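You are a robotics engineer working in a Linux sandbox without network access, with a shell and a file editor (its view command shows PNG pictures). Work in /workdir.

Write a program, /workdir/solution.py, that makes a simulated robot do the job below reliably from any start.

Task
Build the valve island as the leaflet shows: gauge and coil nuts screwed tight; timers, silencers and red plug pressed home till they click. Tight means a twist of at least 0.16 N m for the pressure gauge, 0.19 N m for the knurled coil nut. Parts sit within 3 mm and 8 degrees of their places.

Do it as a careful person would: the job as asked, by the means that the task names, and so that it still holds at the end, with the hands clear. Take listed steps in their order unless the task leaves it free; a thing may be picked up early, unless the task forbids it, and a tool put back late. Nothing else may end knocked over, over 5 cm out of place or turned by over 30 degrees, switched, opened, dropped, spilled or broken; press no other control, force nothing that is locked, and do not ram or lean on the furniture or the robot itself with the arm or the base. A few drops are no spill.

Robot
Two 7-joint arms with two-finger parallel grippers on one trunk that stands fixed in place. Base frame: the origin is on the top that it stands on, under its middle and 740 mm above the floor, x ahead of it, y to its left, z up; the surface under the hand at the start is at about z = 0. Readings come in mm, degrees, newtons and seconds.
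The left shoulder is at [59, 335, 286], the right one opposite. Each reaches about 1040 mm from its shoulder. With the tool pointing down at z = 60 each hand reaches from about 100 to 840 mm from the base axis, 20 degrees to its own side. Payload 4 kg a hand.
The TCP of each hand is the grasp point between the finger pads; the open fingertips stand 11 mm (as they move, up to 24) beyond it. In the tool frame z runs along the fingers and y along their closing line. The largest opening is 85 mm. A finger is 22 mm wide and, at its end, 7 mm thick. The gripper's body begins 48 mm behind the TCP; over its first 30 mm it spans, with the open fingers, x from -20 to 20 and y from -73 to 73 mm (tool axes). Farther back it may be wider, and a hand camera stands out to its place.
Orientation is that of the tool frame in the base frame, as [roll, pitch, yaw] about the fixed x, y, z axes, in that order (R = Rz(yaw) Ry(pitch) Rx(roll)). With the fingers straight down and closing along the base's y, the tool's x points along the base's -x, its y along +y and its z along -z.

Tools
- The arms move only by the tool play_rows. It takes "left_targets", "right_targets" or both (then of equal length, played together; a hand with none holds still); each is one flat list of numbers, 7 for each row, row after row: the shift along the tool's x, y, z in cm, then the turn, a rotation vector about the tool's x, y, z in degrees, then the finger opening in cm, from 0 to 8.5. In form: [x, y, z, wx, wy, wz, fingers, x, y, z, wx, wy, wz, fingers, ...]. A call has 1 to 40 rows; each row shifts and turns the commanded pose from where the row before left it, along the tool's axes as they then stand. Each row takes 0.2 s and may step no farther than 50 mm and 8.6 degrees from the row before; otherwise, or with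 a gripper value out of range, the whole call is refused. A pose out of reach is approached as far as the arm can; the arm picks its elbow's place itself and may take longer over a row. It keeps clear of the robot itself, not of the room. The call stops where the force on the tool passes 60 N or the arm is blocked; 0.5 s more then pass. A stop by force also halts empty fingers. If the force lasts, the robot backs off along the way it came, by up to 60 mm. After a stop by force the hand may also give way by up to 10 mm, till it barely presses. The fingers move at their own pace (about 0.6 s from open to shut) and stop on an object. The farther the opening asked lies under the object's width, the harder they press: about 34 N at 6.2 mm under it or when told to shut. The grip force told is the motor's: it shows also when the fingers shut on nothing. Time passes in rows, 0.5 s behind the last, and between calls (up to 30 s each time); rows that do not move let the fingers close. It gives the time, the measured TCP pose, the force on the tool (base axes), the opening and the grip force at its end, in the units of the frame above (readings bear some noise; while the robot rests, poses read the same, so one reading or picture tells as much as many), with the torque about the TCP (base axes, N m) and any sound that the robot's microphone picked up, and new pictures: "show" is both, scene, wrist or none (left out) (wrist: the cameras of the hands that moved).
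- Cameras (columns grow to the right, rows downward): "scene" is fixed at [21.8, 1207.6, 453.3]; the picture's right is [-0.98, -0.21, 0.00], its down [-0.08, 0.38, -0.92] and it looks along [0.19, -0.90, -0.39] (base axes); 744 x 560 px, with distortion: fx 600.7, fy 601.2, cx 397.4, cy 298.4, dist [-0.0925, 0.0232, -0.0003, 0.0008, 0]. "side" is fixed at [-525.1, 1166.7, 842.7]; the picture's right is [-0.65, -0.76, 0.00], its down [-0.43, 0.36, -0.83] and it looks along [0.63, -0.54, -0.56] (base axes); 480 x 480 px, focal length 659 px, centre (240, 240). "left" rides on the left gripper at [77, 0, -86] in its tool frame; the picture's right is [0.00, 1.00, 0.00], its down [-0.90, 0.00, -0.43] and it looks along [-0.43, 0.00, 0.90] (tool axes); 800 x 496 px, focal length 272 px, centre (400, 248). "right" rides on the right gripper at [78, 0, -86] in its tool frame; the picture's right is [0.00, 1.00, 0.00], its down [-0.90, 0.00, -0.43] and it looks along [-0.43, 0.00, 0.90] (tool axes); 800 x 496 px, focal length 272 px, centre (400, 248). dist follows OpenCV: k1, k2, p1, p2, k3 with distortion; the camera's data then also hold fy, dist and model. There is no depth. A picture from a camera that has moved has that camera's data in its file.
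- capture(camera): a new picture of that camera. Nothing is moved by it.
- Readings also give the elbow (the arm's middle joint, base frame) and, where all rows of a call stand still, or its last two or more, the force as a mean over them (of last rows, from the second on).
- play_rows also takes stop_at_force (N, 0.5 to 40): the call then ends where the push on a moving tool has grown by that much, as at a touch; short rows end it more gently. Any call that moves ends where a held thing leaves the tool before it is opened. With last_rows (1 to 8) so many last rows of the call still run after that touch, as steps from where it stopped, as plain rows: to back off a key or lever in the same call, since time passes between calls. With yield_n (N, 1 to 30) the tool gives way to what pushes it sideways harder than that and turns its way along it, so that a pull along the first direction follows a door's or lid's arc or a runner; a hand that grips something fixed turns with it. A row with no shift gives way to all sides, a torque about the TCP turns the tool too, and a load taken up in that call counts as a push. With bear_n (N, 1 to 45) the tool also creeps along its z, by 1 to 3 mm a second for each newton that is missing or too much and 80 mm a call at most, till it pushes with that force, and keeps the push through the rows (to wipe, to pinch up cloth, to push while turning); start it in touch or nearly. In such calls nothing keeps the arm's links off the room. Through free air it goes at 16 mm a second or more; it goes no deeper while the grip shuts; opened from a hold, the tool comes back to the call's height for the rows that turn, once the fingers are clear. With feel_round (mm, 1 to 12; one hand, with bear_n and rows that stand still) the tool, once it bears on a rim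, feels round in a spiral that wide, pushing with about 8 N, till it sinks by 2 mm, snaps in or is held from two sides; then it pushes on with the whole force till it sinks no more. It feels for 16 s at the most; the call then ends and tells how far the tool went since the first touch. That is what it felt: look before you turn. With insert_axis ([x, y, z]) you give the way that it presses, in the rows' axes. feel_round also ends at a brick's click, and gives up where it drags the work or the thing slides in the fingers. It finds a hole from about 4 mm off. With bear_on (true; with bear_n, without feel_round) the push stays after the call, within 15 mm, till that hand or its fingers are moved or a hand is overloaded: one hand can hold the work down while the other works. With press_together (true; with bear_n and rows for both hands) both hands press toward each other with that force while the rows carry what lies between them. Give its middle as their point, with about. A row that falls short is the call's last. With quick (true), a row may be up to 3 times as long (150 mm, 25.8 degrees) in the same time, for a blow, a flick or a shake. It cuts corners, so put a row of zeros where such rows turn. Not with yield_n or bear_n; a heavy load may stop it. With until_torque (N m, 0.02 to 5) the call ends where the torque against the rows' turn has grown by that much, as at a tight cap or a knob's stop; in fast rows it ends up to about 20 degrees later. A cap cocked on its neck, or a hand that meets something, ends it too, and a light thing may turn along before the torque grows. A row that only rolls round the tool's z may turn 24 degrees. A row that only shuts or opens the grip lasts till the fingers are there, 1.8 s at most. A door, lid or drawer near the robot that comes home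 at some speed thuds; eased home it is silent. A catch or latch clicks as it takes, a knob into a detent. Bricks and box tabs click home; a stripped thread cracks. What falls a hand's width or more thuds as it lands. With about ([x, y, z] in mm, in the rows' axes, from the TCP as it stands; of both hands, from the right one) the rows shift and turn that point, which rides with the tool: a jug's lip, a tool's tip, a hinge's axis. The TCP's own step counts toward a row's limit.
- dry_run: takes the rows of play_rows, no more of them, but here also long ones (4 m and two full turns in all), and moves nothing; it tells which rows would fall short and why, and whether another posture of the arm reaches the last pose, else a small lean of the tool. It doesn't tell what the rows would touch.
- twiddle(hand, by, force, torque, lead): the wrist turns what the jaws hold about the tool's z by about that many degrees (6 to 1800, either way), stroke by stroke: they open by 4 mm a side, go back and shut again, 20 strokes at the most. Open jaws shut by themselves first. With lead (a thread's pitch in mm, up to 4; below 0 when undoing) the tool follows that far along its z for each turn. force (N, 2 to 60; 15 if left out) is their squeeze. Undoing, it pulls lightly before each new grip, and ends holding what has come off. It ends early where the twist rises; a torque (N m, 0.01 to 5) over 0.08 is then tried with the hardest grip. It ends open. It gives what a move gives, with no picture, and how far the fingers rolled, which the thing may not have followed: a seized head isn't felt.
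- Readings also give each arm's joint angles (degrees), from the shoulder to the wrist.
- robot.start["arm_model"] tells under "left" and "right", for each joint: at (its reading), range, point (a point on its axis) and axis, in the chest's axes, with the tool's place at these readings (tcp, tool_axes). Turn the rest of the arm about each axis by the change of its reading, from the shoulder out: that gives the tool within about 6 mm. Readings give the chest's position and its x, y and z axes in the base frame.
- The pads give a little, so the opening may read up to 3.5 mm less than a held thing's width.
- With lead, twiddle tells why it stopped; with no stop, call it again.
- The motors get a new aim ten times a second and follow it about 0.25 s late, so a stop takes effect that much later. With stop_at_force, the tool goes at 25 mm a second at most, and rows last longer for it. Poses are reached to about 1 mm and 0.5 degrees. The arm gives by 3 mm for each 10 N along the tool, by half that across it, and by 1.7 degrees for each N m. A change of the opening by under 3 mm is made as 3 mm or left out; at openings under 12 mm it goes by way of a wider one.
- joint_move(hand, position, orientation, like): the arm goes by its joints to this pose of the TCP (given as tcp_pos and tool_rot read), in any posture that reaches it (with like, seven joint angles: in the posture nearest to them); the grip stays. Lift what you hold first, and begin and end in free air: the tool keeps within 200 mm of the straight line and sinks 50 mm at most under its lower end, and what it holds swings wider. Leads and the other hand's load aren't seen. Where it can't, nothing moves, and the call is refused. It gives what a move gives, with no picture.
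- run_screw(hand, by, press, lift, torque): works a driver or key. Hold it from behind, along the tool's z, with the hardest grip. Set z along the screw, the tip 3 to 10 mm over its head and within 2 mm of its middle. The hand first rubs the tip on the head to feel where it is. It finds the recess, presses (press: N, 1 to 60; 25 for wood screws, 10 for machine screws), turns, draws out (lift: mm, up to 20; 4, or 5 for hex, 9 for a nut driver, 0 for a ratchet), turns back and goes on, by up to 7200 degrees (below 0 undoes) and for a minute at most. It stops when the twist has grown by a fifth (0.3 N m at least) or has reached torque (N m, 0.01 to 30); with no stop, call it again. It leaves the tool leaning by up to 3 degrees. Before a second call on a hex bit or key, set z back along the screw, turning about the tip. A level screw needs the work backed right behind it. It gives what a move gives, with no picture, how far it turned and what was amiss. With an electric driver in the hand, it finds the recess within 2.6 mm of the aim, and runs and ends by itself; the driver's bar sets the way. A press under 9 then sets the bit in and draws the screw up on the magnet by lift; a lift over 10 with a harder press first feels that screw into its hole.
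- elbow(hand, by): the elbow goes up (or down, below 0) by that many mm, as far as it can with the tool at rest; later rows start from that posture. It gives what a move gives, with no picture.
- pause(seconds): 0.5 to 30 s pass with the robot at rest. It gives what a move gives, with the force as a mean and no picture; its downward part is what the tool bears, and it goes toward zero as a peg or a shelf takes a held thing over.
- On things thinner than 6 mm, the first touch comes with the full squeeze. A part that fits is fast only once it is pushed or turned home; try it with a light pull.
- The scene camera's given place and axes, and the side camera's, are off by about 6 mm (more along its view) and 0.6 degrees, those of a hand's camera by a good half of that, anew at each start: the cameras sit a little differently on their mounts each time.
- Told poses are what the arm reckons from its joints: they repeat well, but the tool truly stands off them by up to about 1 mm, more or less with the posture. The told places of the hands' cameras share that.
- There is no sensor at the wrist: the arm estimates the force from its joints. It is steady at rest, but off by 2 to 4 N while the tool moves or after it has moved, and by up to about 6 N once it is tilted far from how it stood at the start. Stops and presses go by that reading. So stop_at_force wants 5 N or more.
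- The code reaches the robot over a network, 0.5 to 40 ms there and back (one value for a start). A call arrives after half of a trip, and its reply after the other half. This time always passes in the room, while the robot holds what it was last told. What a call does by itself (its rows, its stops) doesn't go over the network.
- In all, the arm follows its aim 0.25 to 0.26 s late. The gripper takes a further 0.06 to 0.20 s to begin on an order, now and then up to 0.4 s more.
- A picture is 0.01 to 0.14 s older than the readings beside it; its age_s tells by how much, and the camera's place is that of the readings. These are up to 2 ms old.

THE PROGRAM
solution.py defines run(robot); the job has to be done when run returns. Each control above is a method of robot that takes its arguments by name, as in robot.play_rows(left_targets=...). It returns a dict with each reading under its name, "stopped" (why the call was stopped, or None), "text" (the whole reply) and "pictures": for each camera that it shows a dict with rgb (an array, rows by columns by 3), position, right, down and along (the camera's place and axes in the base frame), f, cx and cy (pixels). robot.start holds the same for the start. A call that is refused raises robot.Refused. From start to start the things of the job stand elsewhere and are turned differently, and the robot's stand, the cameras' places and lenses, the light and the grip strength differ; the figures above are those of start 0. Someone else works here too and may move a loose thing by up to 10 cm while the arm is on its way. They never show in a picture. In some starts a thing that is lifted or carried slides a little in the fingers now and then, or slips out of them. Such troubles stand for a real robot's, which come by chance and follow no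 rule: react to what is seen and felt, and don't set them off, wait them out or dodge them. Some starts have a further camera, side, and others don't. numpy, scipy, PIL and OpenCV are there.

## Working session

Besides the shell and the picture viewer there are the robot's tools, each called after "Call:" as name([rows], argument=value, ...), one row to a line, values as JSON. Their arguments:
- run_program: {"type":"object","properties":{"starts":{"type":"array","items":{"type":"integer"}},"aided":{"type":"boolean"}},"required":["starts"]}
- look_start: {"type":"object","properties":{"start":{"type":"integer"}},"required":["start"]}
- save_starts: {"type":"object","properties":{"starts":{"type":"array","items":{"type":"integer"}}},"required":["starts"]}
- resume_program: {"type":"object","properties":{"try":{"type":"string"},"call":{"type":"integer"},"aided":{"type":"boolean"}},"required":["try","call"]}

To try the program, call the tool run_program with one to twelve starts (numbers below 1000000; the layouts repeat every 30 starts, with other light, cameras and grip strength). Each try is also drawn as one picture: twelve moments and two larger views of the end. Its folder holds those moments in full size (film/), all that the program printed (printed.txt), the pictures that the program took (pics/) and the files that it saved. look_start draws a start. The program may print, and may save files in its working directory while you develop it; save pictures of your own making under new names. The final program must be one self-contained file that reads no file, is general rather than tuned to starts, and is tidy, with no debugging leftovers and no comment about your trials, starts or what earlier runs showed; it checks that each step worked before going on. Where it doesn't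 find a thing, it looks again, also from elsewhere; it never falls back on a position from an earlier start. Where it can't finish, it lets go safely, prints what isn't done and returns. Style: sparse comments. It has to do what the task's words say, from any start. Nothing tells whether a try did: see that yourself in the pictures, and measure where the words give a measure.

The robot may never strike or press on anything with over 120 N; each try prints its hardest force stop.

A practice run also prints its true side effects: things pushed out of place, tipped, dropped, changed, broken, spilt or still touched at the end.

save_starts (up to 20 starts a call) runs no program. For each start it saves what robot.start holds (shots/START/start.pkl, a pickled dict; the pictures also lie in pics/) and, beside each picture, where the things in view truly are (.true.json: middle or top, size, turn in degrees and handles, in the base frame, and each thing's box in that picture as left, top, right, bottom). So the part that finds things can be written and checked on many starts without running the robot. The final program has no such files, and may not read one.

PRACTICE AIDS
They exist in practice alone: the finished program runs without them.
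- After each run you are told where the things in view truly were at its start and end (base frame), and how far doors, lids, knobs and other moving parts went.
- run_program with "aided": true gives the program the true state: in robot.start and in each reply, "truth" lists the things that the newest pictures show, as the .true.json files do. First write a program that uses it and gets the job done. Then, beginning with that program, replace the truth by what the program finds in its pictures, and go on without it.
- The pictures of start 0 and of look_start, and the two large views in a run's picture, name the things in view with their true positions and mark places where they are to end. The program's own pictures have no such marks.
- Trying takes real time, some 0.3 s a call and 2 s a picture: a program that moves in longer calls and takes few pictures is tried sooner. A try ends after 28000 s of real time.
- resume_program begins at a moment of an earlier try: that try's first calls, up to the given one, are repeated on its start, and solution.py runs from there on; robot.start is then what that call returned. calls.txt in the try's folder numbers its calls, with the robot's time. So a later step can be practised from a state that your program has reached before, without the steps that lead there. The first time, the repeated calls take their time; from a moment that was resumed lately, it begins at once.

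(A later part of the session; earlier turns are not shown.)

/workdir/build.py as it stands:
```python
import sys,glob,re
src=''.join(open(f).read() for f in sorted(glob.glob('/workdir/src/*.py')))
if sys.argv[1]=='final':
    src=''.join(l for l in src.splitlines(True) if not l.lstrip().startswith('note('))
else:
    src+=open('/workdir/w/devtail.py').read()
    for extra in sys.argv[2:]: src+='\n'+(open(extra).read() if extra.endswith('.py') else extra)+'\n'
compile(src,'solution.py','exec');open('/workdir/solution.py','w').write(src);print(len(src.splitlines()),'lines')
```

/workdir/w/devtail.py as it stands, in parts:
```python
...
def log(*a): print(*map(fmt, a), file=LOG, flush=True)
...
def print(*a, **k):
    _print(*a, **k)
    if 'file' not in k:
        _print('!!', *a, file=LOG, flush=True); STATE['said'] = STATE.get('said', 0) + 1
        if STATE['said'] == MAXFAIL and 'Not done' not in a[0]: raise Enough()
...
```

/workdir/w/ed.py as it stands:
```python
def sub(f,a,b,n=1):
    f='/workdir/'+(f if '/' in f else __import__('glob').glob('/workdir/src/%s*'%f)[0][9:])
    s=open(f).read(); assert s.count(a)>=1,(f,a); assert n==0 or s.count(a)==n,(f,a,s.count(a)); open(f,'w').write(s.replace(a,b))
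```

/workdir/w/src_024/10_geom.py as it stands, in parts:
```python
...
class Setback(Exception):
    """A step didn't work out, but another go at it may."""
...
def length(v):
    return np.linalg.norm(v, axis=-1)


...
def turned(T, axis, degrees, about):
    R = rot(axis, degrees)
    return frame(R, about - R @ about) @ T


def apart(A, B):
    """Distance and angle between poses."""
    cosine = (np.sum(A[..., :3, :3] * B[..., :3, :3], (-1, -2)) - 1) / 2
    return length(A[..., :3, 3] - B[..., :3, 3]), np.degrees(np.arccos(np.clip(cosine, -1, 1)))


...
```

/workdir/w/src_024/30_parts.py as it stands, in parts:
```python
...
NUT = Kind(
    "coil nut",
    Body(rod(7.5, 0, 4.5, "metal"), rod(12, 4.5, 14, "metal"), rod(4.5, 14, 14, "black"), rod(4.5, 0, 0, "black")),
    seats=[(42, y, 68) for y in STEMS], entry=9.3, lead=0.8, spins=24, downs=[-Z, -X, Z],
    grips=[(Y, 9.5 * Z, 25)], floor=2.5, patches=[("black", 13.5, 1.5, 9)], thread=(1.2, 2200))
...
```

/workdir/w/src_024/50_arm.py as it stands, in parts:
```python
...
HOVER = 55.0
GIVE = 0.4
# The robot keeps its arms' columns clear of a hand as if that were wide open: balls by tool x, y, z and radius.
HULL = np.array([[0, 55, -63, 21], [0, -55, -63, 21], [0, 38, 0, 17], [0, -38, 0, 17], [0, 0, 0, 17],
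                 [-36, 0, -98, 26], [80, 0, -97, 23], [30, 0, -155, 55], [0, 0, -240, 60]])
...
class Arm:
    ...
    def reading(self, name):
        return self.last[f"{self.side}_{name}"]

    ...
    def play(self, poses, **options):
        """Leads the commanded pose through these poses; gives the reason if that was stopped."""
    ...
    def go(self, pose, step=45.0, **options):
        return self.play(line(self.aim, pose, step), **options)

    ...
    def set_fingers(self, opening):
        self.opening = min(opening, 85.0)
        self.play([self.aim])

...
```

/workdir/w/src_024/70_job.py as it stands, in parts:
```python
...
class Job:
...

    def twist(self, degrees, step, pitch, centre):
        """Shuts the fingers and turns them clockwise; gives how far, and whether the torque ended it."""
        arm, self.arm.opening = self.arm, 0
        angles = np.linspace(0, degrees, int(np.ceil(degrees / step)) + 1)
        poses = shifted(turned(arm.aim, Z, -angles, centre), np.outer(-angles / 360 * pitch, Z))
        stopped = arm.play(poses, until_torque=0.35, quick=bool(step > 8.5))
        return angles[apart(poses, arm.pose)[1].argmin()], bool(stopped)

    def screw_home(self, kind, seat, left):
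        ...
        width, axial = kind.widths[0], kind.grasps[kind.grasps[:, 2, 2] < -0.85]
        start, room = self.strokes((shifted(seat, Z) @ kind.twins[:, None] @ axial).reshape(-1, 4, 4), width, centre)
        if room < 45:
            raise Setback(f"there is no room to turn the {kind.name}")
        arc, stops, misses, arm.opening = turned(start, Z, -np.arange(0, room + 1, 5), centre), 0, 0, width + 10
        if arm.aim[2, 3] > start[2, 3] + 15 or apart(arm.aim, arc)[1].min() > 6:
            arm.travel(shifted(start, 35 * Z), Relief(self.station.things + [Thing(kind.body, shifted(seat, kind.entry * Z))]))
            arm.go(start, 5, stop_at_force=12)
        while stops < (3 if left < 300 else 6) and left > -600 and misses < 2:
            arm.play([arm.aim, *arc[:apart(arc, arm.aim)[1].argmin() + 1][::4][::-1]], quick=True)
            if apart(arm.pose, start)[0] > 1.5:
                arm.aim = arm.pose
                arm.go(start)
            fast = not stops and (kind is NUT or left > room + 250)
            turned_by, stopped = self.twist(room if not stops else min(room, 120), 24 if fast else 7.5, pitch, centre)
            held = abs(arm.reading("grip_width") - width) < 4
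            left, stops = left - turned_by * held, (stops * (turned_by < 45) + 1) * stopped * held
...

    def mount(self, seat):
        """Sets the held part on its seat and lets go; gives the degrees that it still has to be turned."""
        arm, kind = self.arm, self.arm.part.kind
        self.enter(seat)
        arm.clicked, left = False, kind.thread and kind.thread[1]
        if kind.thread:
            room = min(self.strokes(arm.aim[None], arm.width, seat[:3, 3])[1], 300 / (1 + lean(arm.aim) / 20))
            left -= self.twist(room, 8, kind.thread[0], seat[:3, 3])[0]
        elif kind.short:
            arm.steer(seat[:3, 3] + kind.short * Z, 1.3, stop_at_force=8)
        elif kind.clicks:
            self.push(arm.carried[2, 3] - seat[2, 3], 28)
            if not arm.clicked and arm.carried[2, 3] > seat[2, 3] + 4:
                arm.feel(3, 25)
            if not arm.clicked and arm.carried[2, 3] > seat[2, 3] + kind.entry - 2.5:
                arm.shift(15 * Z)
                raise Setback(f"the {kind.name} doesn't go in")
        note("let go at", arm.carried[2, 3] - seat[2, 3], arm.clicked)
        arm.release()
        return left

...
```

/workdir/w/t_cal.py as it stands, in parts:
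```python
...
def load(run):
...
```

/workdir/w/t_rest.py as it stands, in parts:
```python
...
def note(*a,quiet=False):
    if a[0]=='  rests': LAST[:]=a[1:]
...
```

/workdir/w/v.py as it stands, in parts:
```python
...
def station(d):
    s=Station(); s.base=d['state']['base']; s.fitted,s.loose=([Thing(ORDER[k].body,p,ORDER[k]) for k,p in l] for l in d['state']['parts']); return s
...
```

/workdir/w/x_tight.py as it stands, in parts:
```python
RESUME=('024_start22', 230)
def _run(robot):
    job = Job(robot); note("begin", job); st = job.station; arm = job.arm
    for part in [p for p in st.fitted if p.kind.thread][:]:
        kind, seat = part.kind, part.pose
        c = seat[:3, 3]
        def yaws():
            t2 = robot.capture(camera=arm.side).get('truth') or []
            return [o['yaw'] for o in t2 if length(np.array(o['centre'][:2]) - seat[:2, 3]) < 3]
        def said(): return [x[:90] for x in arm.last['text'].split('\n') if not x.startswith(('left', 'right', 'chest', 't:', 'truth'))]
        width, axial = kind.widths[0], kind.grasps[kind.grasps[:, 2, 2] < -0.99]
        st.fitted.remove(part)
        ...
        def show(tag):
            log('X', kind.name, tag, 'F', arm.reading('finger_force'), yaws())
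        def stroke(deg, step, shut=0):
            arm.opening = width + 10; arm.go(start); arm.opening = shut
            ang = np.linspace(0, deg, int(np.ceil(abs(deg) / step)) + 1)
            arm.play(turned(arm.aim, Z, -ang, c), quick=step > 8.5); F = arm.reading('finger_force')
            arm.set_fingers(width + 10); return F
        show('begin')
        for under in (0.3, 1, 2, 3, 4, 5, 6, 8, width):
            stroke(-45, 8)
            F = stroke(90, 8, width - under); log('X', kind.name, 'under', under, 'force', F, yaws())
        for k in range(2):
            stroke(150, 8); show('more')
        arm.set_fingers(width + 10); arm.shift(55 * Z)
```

Call:
resume_program(try="024_start22", call=230, aided=true)

```text
start 22: the program ran to its end; ended at 1207 s after 309 calls; force stops 0; side effects: none; picture: runs/029_start22/film.png
truly, at the start (base frame, mm): black solenoid coil middle [436.0, 326.0, 18.0], turned -59.0 degrees; black solenoid coil middle [359.0, 171.0, 18.0], turned -23.0 degrees; black solenoid coil middle [443.0, 200.0, 18.0], turned 96.0 degrees; bronze silencer middle [378.0, 442.0, 8.0], turned -152.0 degrees; bronze silencer middle [443.0, 107.0, 8.0], turned 83.0 degrees; red blanking plug middle [270.0, 436.0, 7.0], turned 147.0 degrees; pressure gauge middle [149.0, 139.0, 19.0], turned 14.0 degrees; knurled coil nut middle [319.0, 49.0, 7.0], turned -24.0 degrees; yellow cycle timer middle [446.0, 17.0, 15.0], turned -162.0 degrees; knurled coil nut middle [310.0, -3.0, 7.0], turned 89.0 degrees; yellow cycle timer middle [126.0, -60.0, 15.0], turned 116.0 degrees; knurled coil nut middle [394.0, -25.0, 7.0], turned -171.0 degrees; yellow cycle timer middle [241.0, 12.0, 15.0], turned 3.0 degrees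; brass thumb nut middle [392.0, -100.0, 7.0], turned 180.0 degrees; leaflet middle [614.0, 215.0, 133.0], turned -90.0 degrees; brass anvil middle [331.0, -115.0, 8.0], turned -90.0 degrees
truly, at the end (base frame, mm): black solenoid coil middle [287.0, 271.0, 50.0], turned -90.0 degrees; black solenoid coil middle [287.0, 215.0, 50.0], turned -91.0 degrees; black solenoid coil middle [286.0, 159.0, 50.0], turned -90.0 degrees; bronze silencer middle [378.0, 442.0, 8.0], turned -152.0 degrees; bronze silencer middle [443.0, 107.0, 8.0], turned 83.0 degrees; red blanking plug middle [270.0, 436.0, 7.0], turned 147.0 degrees; pressure gauge middle [217.0, 195.0, 45.0], turned 15.0 degrees; knurled coil nut middle [302.0, 215.0, 75.0], turned -77.0 degrees; yellow cycle timer middle [446.0, 17.0, 15.0], turned -162.0 degrees; knurled coil nut middle [302.0, 271.0, 75.0], turned 66.0 degrees; yellow cycle timer middle [126.0, -60.0, 15.0], turned 116.0 degrees; knurled coil nut middle [302.0, 159.0, 75.0], turned -15.0 degrees; yellow cycle timer middle [241.0, 12.0, 15.0], turned 3.0 degrees; brass thumb nut middle [392.0, -100.0, 7.0], turned 180.0 degrees; brass anvil middle [331.0, -115.0, 8.0], turned -90.0 degrees; leaflet middle [614.0, 215.0, 133.0], turned -90.0 degrees
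```

```bash
cd /workdir; grep '^X' runs/029_start22/log.txt | sed 's/^X //; s/pressure gauge/G/; s/coil nut/N/' | pr -4 -t -w 160
```

```text
G begin F 0.10 [20.0]			N begin F 0.10 [68.0]			N begin F 0.10 [-79.0]			N begin F 0.00 [-14.0]
G under 0.30 force 0.00 [61.0]		N under 0.30 force 1.30 [93.0]		N under 0.30 force 1.00 [-50.0]		N under 0.30 force 0.80 [12.0]
G under 1 force 1.10 [52.0]		N under 1 force 1.60 [103.0]		N under 1 force 2.30 [-50.0]		N under 1 force 1.40 [30.0]
G under 2 force 16.70 [15.0]		N under 2 force 17.40 [74.0]		N under 2 force 16.00 [-69.0]		N under 2 force 15.70 [3.0]
G under 3 force 14.90 [15.0]		N under 3 force 16.00 [77.0]		N under 3 force 15.00 [-66.0]		N under 3 force 16.10 [-8.0]
G under 4 force 16.20 [15.0]		N under 4 force 15.50 [74.0]		N under 4 force 15.00 [-66.0]		N under 4 force 16.30 [-6.0]
G under 5 force 15.50 [15.0]		N under 5 force 16.90 [76.0]		N under 5 force 16.70 [-66.0]		N under 5 force 16.90 [-6.0]
G under 6 force 24.10 [15.0]		N under 6 force 23.20 [71.0]		N under 6 force 27.40 [-75.0]		N under 6 force 25.80 [-12.0]
G under 8 force 27.10 [15.0]		N under 8 force 26.50 [68.0]		N under 8 force 27.50 [-75.0]		N under 8 force 25.80 [-12.0]
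G under 40 force 27.30 [15.0]		N under 25 force 27.60 [68.0]		N under 25 force 27.60 [-75.0]		N under 25 force 27.10 [-13.0]
G more F 0.00 [15.0]			N more F 0.00 [67.0]			N more F 0.10 [-76.0]			N more F 0.00 [-14.0]
G more F 0.20 [15.0]			N more F 0.10 [66.0]			N more F 0.10 [-77.0]			N more F 0.00 [-15.0]
```

```bash
cd /workdir && c=$(grep '== checkpoint' runs/024_start9/log.txt | grep 'fitted 7' | head -1 | awk '{print $3}'); echo $c; python - <<EOF
s=open('w/x_tight.py').read()
s=s.replace("('024_start22', 230)","('024_start9', $c)").replace("(0.3, 1, 2, 3, 4, 5, 6, 8, width)","(3, 5, 5.5, 6, width)")
s=s.replace("""        for k in range(2):
            stroke(150, 8); show('more')
""","""        for k in range(2):
            stroke(150, 8); show('more')
        stroke(-45, 8)
        for k in range(5):
            F = stroke(150, 8, width - 3); log('X', kind.name, 'light', F, yaws())
        stroke(90, 8)
        arm.go(start); arm.set_fingers(0)
        for a in [*range(2, 46, 3), *range(41, -20, -3)]:
            arm.play([turned(start, Z, a, c)] * 3); log('Y', kind.name, a, arm.reading('wrist_torque')[2], arm.reading('grip_width'), yaws() if kind is NUT else '')
""")
s=s.replace("if p.kind.thread][:]","if p.kind.thread][:3]")
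open('w/x_tight.py','w').write(s)
EOF
python build.py dev w/x_tight.py
```

```text
229
1730 lines
```

Call:
resume_program(try="024_start9", call=229, aided=true)

```text
start 9: the program ran to its end; ended at 1182 s after 409 calls; force stops 0; side effects: none; picture: runs/030_start9/film.png
truly, at the start (base frame, mm): black solenoid coil middle [302.0, 435.0, 18.0], turned 140.0 degrees; black solenoid coil middle [130.0, 713.0, 18.0], turned 153.0 degrees; black solenoid coil middle [445.0, 516.0, 18.0], turned -5.0 degrees; bronze silencer middle [487.0, 635.0, 8.0], turned 112.0 degrees; bronze silencer middle [346.0, 628.0, 8.0], turned -54.0 degrees; red blanking plug middle [453.0, 759.0, 7.0], turned 4.0 degrees; pressure gauge middle [222.0, 792.0, 19.0], turned 32.0 degrees; knurled coil nut middle [227.0, 323.0, 7.0], turned -14.0 degrees; yellow cycle timer middle [165.0, 439.0, 15.0], turned 26.0 degrees; knurled coil nut middle [389.0, 473.0, 7.0], turned -117.0 degrees; yellow cycle timer middle [117.0, 602.0, 15.0], turned -29.0 degrees; knurled coil nut middle [382.0, 315.0, 7.0], turned 43.0 degrees; yellow cycle timer middle [254.0, 261.0, 15.0], turned -98.0 degrees; large red gauge cup middle [392.0, 116.0, 38.0], turned -90.0 degrees; grey console deck middle [393.0, -40.0, 5.0], turned -90.0 degrees; leaflet middle [614.0, 565.0, 133.0], turned -90.0 degrees
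truly, at the end (base frame, mm): black solenoid coil middle [286.0, 565.0, 50.0], turned -90.0 degrees; black solenoid coil middle [286.0, 621.0, 50.0], turned -91.0 degrees; black solenoid coil middle [287.0, 509.0, 50.0], turned -90.0 degrees; bronze silencer middle [487.0, 635.0, 8.0], turned 112.0 degrees; bronze silencer middle [346.0, 628.0, 8.0], turned -54.0 degrees; red blanking plug middle [453.0, 759.0, 7.0], turned 4.0 degrees; pressure gauge middle [217.0, 545.0, 45.0], turned 32.0 degrees; knurled coil nut middle [302.0, 565.0, 75.0], turned 79.0 degrees; yellow cycle timer middle [165.0, 439.0, 15.0], turned 26.0 degrees; knurled coil nut middle [302.0, 621.0, 75.0], turned -89.0 degrees; yellow cycle timer middle [117.0, 602.0, 15.0], turned -29.0 degrees; knurled coil nut middle [302.0, 509.0, 75.0], turned 56.0 degrees; yellow cycle timer middle [254.0, 261.0, 15.0], turned -98.0 degrees; leaflet middle [614.0, 565.0, 133.0], turned -90.0 degrees; leaflet middle [453.0, -725.0, 133.0], turned -90.0 degrees; brass thumb nut middle [392.0, 250.0, 7.0], turned 180.0 degrees
```

```bash
cd /workdir; grep '^X' runs/030_start9/log.txt | sed 's/^X //; s/pressure gauge/G/; s/coil nut/N/' | pr -3 -t -w 130; grep '^Y' runs/030_start9/log.txt | sed 's/^Y //; s/pressure gauge/G/; s/coil nut/N/' | pr -3 -t -w 100; grep -c heard runs/030_start9/log.txt
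```

```text
G begin F 0.10 [34.0]			   N begin F 0.00 [57.0]		      N begin F 0.00 [-89.0]
G under 3 force 18.40 [32.0]		   N under 3 force 19.90 [71.0]		      N under 3 force 19.70 [-74.0]
G under 5 force 20.20 [32.0]		   N under 5 force 20.30 [71.0]		      N under 5 force 18.60 [-73.0]
G under 5.50 force 19.70 [32.0]		   N under 5.50 force 21.40 [69.0]	      N under 5.50 force 22.70 [-76.0]
G under 6 force 20.70 [32.0]		   N under 6 force 20.90 [71.0]		      N under 6 force 21.80 [-76.0]
G under 40 force 41.30 [32.0]		   N under 25 force 42.00 [56.0]	      N under 25 force 41.50 [-89.0]
G more F 0.10 [32.0]			   N more F 0.00 [55.0]			      N more F 0.00 [-91.0]
G more F 0.00 [32.0]			   N more F 0.00 [54.0]			      N more F 0.00 [-92.0]
G light 18.50 [32.0]			   N light 19.80 [70.0]			      N light 20.20 [-75.0]
G light 17.90 [32.0]			   N light 20.40 [70.0]			      N light 20.10 [-76.0]
G light 19.00 [32.0]			   N light 20.30 [69.0]			      N light 21.10 [-76.0]
G light 17.20 [32.0]			   N light 19.80 [68.0]			      N light 20.00 [-77.0]
G light 18.80 [32.0]			   N light 20.10 [67.0]			      N light 20.60 [-78.0]
G 2 -0.16 39.90			 N 2 -0.23 24.40 [57.0]		  N 2 -0.36 24.10 [-89.0]
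G 5 -0.20 39.90			 N 5 -0.33 24.40 [60.0]		  N 5 -0.27 24.40 [-88.0]
G 8 -0.13 39.90			 N 8 -0.11 24.40 [63.0]		  N 8 -0.11 24.40 [-86.0]
G 11 -0.32 39.90		 N 11 -0.19 24.40 [66.0]	  N 11 -0.17 24.40 [-83.0]
G 14 -0.10 39.90		 N 14 -0.18 24.40 [69.0]	  N 14 -0.28 24.40 [-80.0]
G 17 -0.04 39.90		 N 17 -0.05 24.40 [72.0]	  N 17 -0.19 24.40 [-77.0]
G 20 -0.20 39.90		 N 20 -0.14 24.40 [75.0]	  N 20 -0.15 24.40 [-74.0]
G 23 -0.05 39.90		 N 23 -0.16 24.40 [78.0]	  N 23 -0.05 24.40 [-71.0]
G 26 -0.08 39.90		 N 26 -0.15 24.40 [81.0]	  N 26 -0.17 24.40 [-67.0]
G 29 0.06 39.90			 N 29 -0.10 24.40 [84.0]	  N 29 0.03 24.40 [-65.0]
G 32 0.01 39.90			 N 32 -0.02 24.40 [87.0]	  N 32 0.00 24.40 [-61.0]
G 35 0.07 39.90			 N 35 -0.06 24.40 [91.0]	  N 35 -0.09 24.40 [-58.0]
G 38 0.08 39.90			 N 38 -0.16 24.40 [94.0]	  N 38 0.05 24.40 [-55.0]
G 41 -0.02 39.90		 N 41 -0.01 24.40 [97.0]	  N 41 0.06 24.40 [-52.0]
G 44 -0.10 39.90		 N 44 -0.03 24.40 [100.0]	  N 44 0.13 24.40 [-49.0]
G 41 0.06 39.90			 N 41 0.10 24.40 [97.0]		  N 41 -0.05 24.40 [-52.0]
G 38 0.00 39.90			 N 38 0.02 24.40 [94.0]		  N 38 -0.05 24.40 [-55.0]
G 35 0.03 39.90			 N 35 -0.13 24.40 [92.0]	  N 35 -0.10 24.40 [-58.0]
G 32 0.16 39.90			 N 32 0.00 24.40 [88.0]		  N 32 0.05 24.40 [-61.0]
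G 29 0.01 39.90			 N 29 -0.02 24.40 [86.0]	  N 29 -0.04 24.40 [-64.0]
G 26 0.00 39.90			 N 26 0.03 24.40 [83.0]		  N 26 0.07 24.40 [-67.0]
G 23 -0.10 39.90		 N 23 0.13 24.40 [80.0]		  N 23 0.20 24.40 [-69.0]
G 20 0.12 39.90			 N 20 0.15 24.40 [78.0]		  N 20 0.21 24.40 [-71.0]
G 17 0.24 39.90			 N 17 -0.07 24.40 [76.0]	  N 17 0.25 24.10 [-74.0]
G 14 0.05 39.90			 N 14 -0.02 24.10 [73.0]	  N 14 0.19 24.10 [-76.0]
G 11 0.29 39.90			 N 11 0.11 24.10 [71.0]		  N 11 0.37 24.10 [-78.0]
G 8 0.25 39.90			 N 8 0.25 24.10 [69.0]		  N 8 0.21 24.40 [-80.0]
G 5 0.27 39.90			 N 5 0.31 24.10 [66.0]		  N 5 0.40 24.40 [-82.0]
G 2 0.26 39.90			 N 2 0.11 24.40 [64.0]		  N 2 0.51 24.40 [-84.0]
G -1 0.42 39.90			 N -1 0.04 24.40 [62.0]		  N -1 0.22 24.40 [-86.0]
G -4 0.69 39.60			 N -4 0.45 24.40 [60.0]		  N -4 0.51 24.40 [-88.0]
G -7 0.55 39.60			 N -7 0.44 24.40 [58.0]		  N -7 0.20 24.80 [-89.0]
G -10 0.60 39.30		 N -10 0.18 24.80 [57.0]	  N -10 0.06 24.80 [-89.0]
G -13 0.93 39.30		 N -13 0.13 24.80 [57.0]	  N -13 0.06 24.80 [-89.0]
G -16 1.17 39.60		 N -16 0.28 24.80 [57.0]	  N -16 0.04 24.80 [-89.0]
G -19 0.97 39.90		 N -19 0.23 24.80 [56.0]	  N -19 -0.09 24.80 [-89.0]
0
```

```bash
cd /workdir
python - <<'EOF'
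exec(open('w/ed.py').read())
sub('70','''    def twist(self, degrees, step, pitch, centre):
        """Shuts the fingers and turns them clockwise; gives how far, and whether the torque ended it."""''','''    def twist(self, degrees, step, pitch, centre, **options):
        """Shuts the fingers and turns them clockwise; gives how far, and whether that was stopped."""''')
sub('70','''        stopped = arm.play(poses, until_torque=0.35, quick=bool(step > 8.5))''','''        stopped = arm.play(poses, quick=bool(step > 8.5), **options)''')
a=open('src/70_job.py').read()
i=a.index('        while stops < (3 if left < 300 else 6)'); j=a.index('    def mount(self, seat):')
a=a[:i]+'''
        def stroke(degrees, step, **options):
            arm.play([arm.aim, *arc[:apart(arc, arm.aim)[1].argmin() + 1][::4][::-1]], quick=True)
            if apart(arm.pose, start)[0] > 1.5:
                arm.aim = arm.pose
                arm.go(start)
            turned_by, stopped = self.twist(min(degrees, room), step, pitch, centre, **options)
            held, arm.opening = abs(arm.reading("grip_width") - width) < 4, width + 10
            note("stroke", turned_by, stopped, left - turned_by, arm.reading("wrist_torque"), arm.reading("finger_force"), "MISS" * (not held), "LAST" * (not options))
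            if not held:
                arm.set_fingers(width + 10)
            return turned_by * held, stopped and held, held

        while stops < (3 if left < 300 else 6) and left > -600 and misses < 2:
            fast = not stops and (kind is NUT or left > room + 250)
            turned_by, stopped, held = stroke(120 if stops else room, 24 if fast else 7.5, until_torque=TIGHT)
            left, stops, misses = left - turned_by, (stops * (turned_by < 45) + 1) * stopped, (misses + 1) * (not held)
        # The hand turns back a little after a stop by torque, so the last turn has none: the fingers slip instead.
        slipped = 0
        while slipped < 100 and misses < 2:
            turned_by, _, held = stroke(150, 7.5)
            slipped, misses = slipped + max(turned_by, 15) * held, (misses + 1) * (not held)
        arm.set_fingers(width + 10)
        if misses:
            self.station.pending = None
            raise Setback(f"the {kind.name} didn't stay on its seat")
        return stops == 3

'''+a[j:]
a=a.replace("left -= self.twist(room, 8, kind.thread[0], seat[:3, 3])[0]","left -= self.twist(room, 8, kind.thread[0], seat[:3, 3], until_torque=TIGHT)[0]")
open('src/70_job.py','w').write(a)
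sub('50','GIVE = 0.4\n','GIVE = 0.4\nTIGHT = 0.35\n')
EOF
sed -n '/def screw_home/,/def mount/p' src/70_job.py; ls start0/pics w/*.png | head -50
```

```text
    def screw_home(self, kind, seat, left):
        """Screws a part down till it stops the hand again and again, or the fingers slip round it.

        Tells whether it stopped where its thread should end.
        """
        arm, pitch, centre = self.arm, kind.thread[0], seat[:3, 3]
        width, axial = kind.widths[0], kind.grasps[kind.grasps[:, 2, 2] < -0.85]
        start, room = self.strokes((shifted(seat, Z) @ kind.twins[:, None] @ axial).reshape(-1, 4, 4), width, centre)
        if room < 45:
            raise Setback(f"there is no room to turn the {kind.name}")
        arc, stops, misses, arm.opening = turned(start, Z, -np.arange(0, room + 1, 5), centre), 0, 0, width + 10
        if arm.aim[2, 3] > start[2, 3] + 15 or apart(arm.aim, arc)[1].min() > 6:
            arm.travel(shifted(start, 35 * Z), Relief(self.station.things + [Thing(kind.body, shifted(seat, kind.entry * Z))]))
            arm.go(start, 5, stop_at_force=12)

        def stroke(degrees, step, **options):
            arm.play([arm.aim, *arc[:apart(arc, arm.aim)[1].argmin() + 1][::4][::-1]], quick=True)
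            if apart(arm.pose, start)[0] > 1.5:
                arm.aim = arm.pose
                arm.go(start)
            turned_by, stopped = self.twist(min(degrees, room), step, pitch, centre, **options)
            held, arm.opening = abs(arm.reading("grip_width") - width) < 4, width + 10
            note("stroke", turned_by, stopped, left - turned_by, arm.reading("wrist_torque"), arm.reading("finger_force"), "MISS" * (not held), "LAST" * (not options))
            if not held:
                arm.set_fingers(width + 10)
            return turned_by * held, stopped and held, held

        while stops < (3 if left < 300 else 6) and left > -600 and misses < 2:
            fast = not stops and (kind is NUT or left > room + 250)
            turned_by, stopped, held = stroke(120 if stops else room, 24 if fast else 7.5, until_torque=TIGHT)
            left, stops, misses = left - turned_by, (stops * (turned_by < 45) + 1) * stopped, (misses + 1) * (not held)
        # The hand turns back a little after a stop by torque, so the last turn has none: the fingers slip instead.
        slipped = 0
        while slipped < 100 and misses < 2:
            turned_by, _, held = stroke(150, 7.5)
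            slipped, misses = slipped + max(turned_by, 15) * held, (misses + 1) * (not held)
        arm.set_fingers(width + 10)
        if misses:
            self.station.pending = None
            raise Setback(f"the {kind.name} didn't stay on its seat")
        return stops == 3

    def mount(self, seat):
w/a.png
w/b.png
w/o.png

start0/pics:
000_left.json
000_left.png
000_right.json
000_right.png
000_scene.json
000_scene.png
000_side.json
000_side.png
```

```bash
cd /workdir && python - <<'EOF'
import cv2,glob,numpy as np
ims=[]
for s in (0,9):
    f=glob.glob(f'shots/{s}/pics/*scene.png')[0]; im=cv2.imread(f); print(f,im.shape)
im=cv2.imread('shots/0/pics/000_scene.png')
c=cv2.resize(im[150:480,0:330],None,fx=3,fy=3,interpolation=cv2.INTER_CUBIC)
cv2.imwrite('w/a.png',c)
EOF
ls runs/00[1-4]*/pics | head -40
```

```text
shots/0/pics/000_scene.png (560, 744, 3)
shots/9/pics/000_scene.png (560, 744, 3)
runs/003_start0/pics:
000_left.json
000_left.png
000_right.json
000_right.png
000_scene.json
000_scene.png
000_side.json
000_side.png
002_left.json
002_left.png
004_left.json
004_left.png
007_left.json
007_left.png
009_left.json
009_left.png
011_left.json
011_left.png
012_left.json
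012_left.png
014_left.json
014_left.png
017_left.json
017_left.png
019_left.json
019_left.png
023_left.json
023_left.png

runs/004_start0/pics:
000_left.json
000_left.png
000_right.json
000_right.png
000_scene.json
000_scene.png
000_side.json
000_side.png
006_left.json
```

View /workdir/w/a.png

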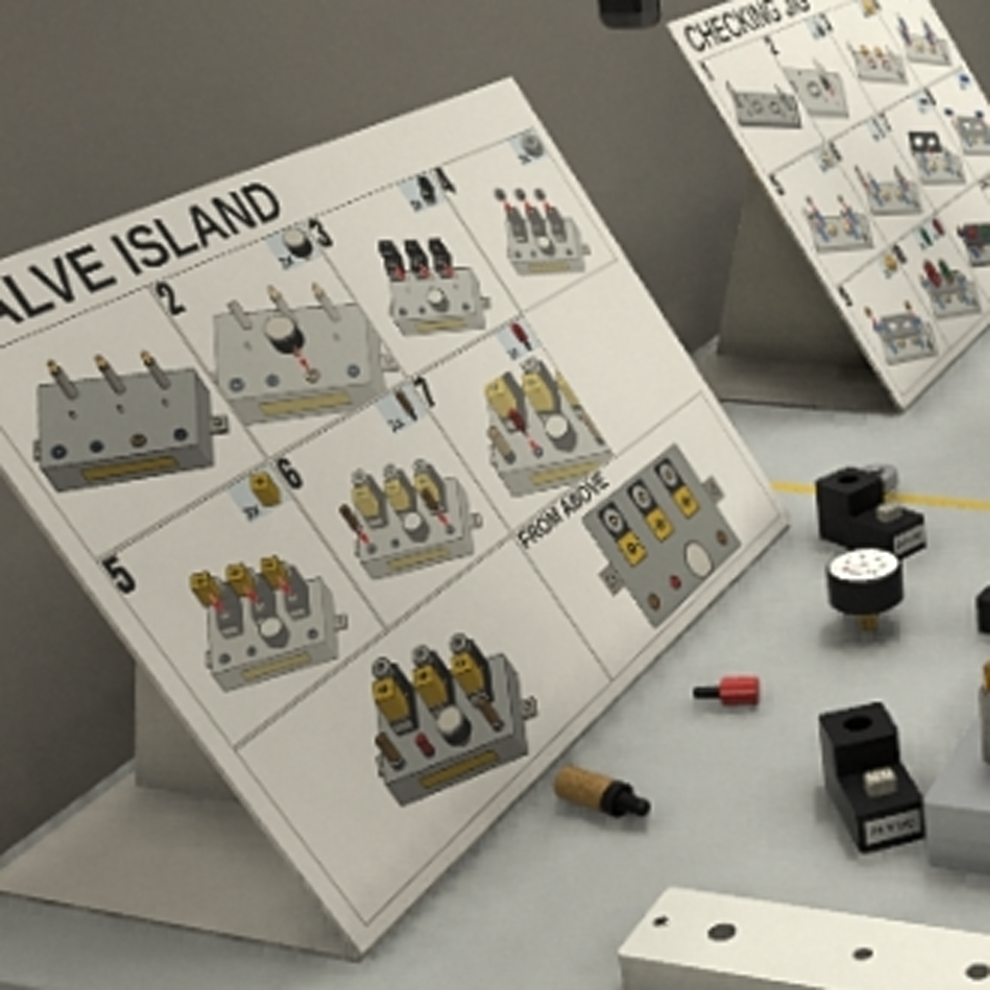

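```bash
cd /workdir && cat w/v.py | head -40; python - <<'EOF'
import cv2,glob,numpy as np
fs=sorted(glob.glob('runs/003_start0/pics/*left.png'))+sorted(glob.glob('runs/004_start0/pics/*left.png'))
ims=[cv2.putText(cv2.resize(cv2.imread(f),(300,186)),f[5:8]+f[-13:-9],(5,20),0,0.6,(0,0,255),2) for f in fs]
while len(ims)%5: ims.append(ims[0]*0)
cv2.imwrite('w/a.png',np.vstack([np.hstack(ims[i:i+5]) for i in range(0,len(ims),5)]))
EOF
```

```text
exec(open('/workdir/w/load.py').read())
def loadview(run,n,cams=None):
    d=pickle.load(open('/workdir/runs/%s/view%03d.pkl'%(run,n),'rb'))
    rgb=cv2.imdecode(d['png'],-1); pic=dict(d['pic'],rgb=rgb)
    cam=Camera(pic,d['tool']); cam.told,cam.mount,cam.white,cam.calibrated=(cams or d['state']['cams'])[0 if d['side']=='left' else 1]
    v=View(cam,d['tool'],d['width'],rgb); v.d=d
    return v
def station(d):
    s=Station(); s.base=d['state']['base']; s.fitted,s.loose=([Thing(ORDER[k].body,p,ORDER[k]) for k,p in l] for l in d['state']['parts']); return s
def held(v):
    k,g=v.d['held']; return Thing(ORDER[k].body,v.tool@inv(g),ORDER[k])
```

View /workdir/w/a.png

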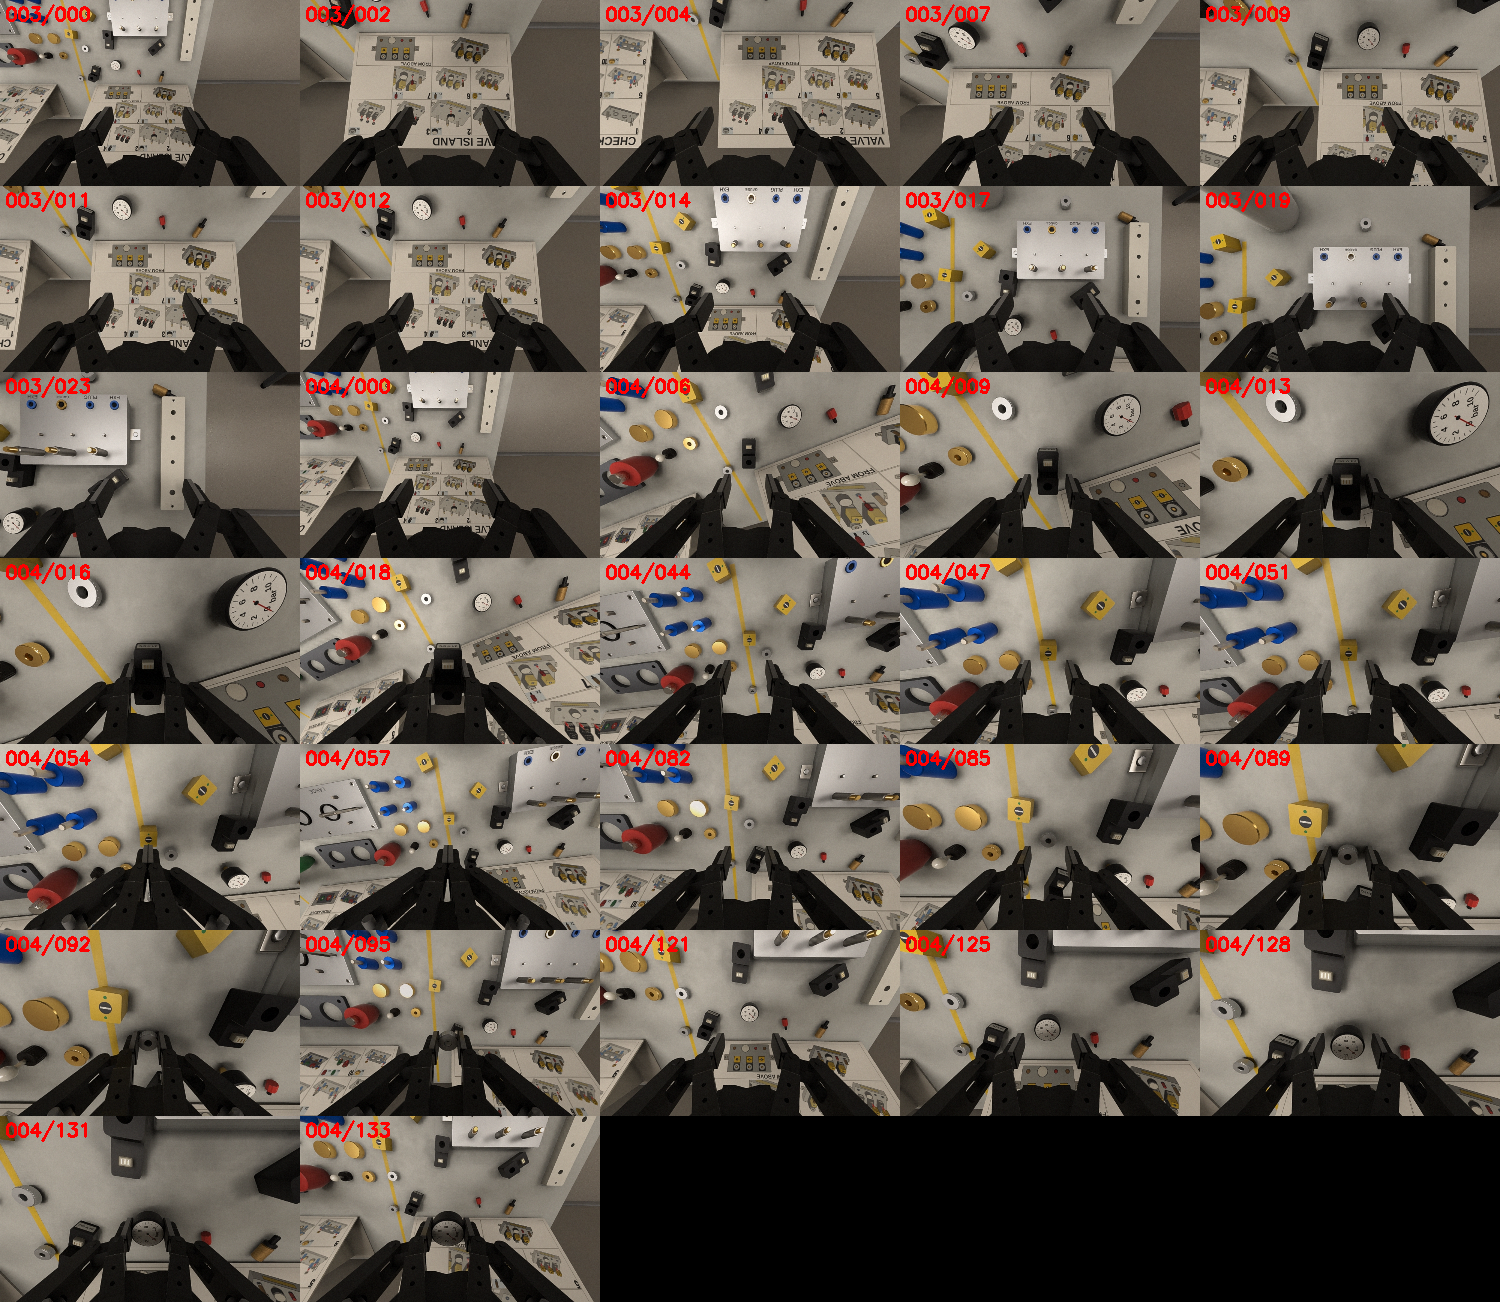

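```bash
cd /workdir && python - <<'EOF'
import cv2,glob,numpy as np,pickle
def crop(f,x0,y0,w,h,s):
    im=cv2.imread(f) if isinstance(f,str) else f
    return cv2.resize(im[y0:y0+h,x0:x0+w],(500,400),interpolation=cv2.INTER_CUBIC)
a=crop('runs/004_start0/pics/009_left.png',500,250,300,240,0)
b=crop('runs/004_start0/pics/092_left.png',210,130,150,120,0)
fs=sorted(glob.glob('runs/024_start9/view*.pkl'))
d=pickle.load(open(fs[-2],'rb')); im=cv2.imdecode(d['png'],-1)[...,::-1]
c=cv2.resize(im[:, 90:710],(500,400))
cv2.imwrite('w/a.png',np.hstack([a,b,c]))
EOF
```

```text
(no output)
```

View /workdir/w/a.png

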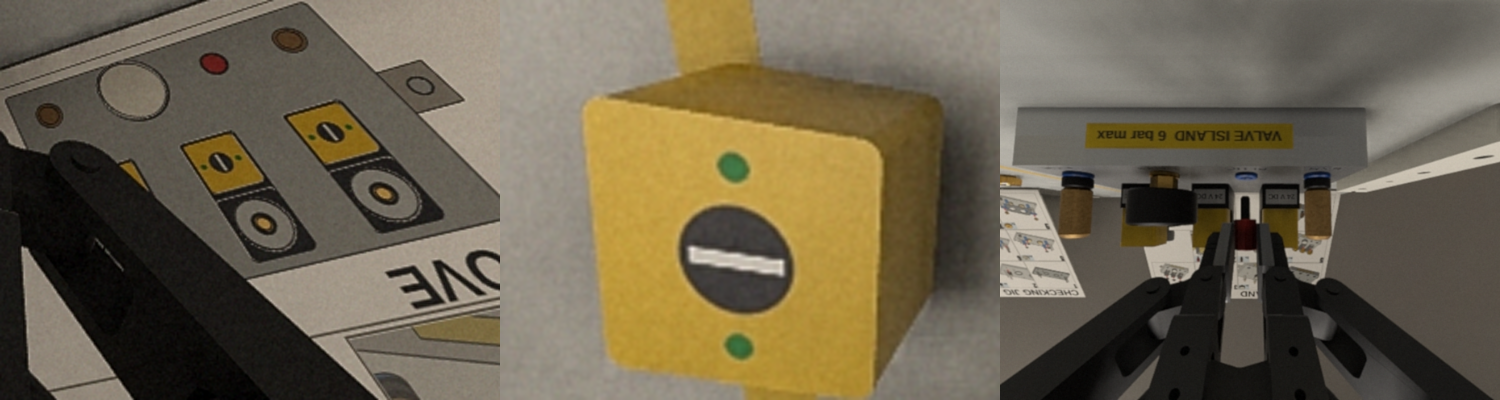

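```bash
cd /workdir && cat > w/x_probe.py <<'EOF'
MAXFAIL = 9
_screw = Job.screw_home
def _probe(self, kind, seat, left):
    r = _screw(self, kind, seat, left)
    def yaw():
        t = self.robot.capture(camera=self.arm.side).get('truth') or []
        return [o['yaw'] for o in t if length(np.array(o['centre'][:2]) - seat[:2, 3]) < 3 and kind.name.split()[-1] in o['name']]
    a = yaw(); _screw(self, kind, seat, -700); log('PROBE', kind.name, seat[1, 3].round(), a, yaw())
    return r
Job.screw_home = _probe
EOF
python build.py dev w/x_probe.py && cp -r src w/src_031
```

```text
1712 lines
```

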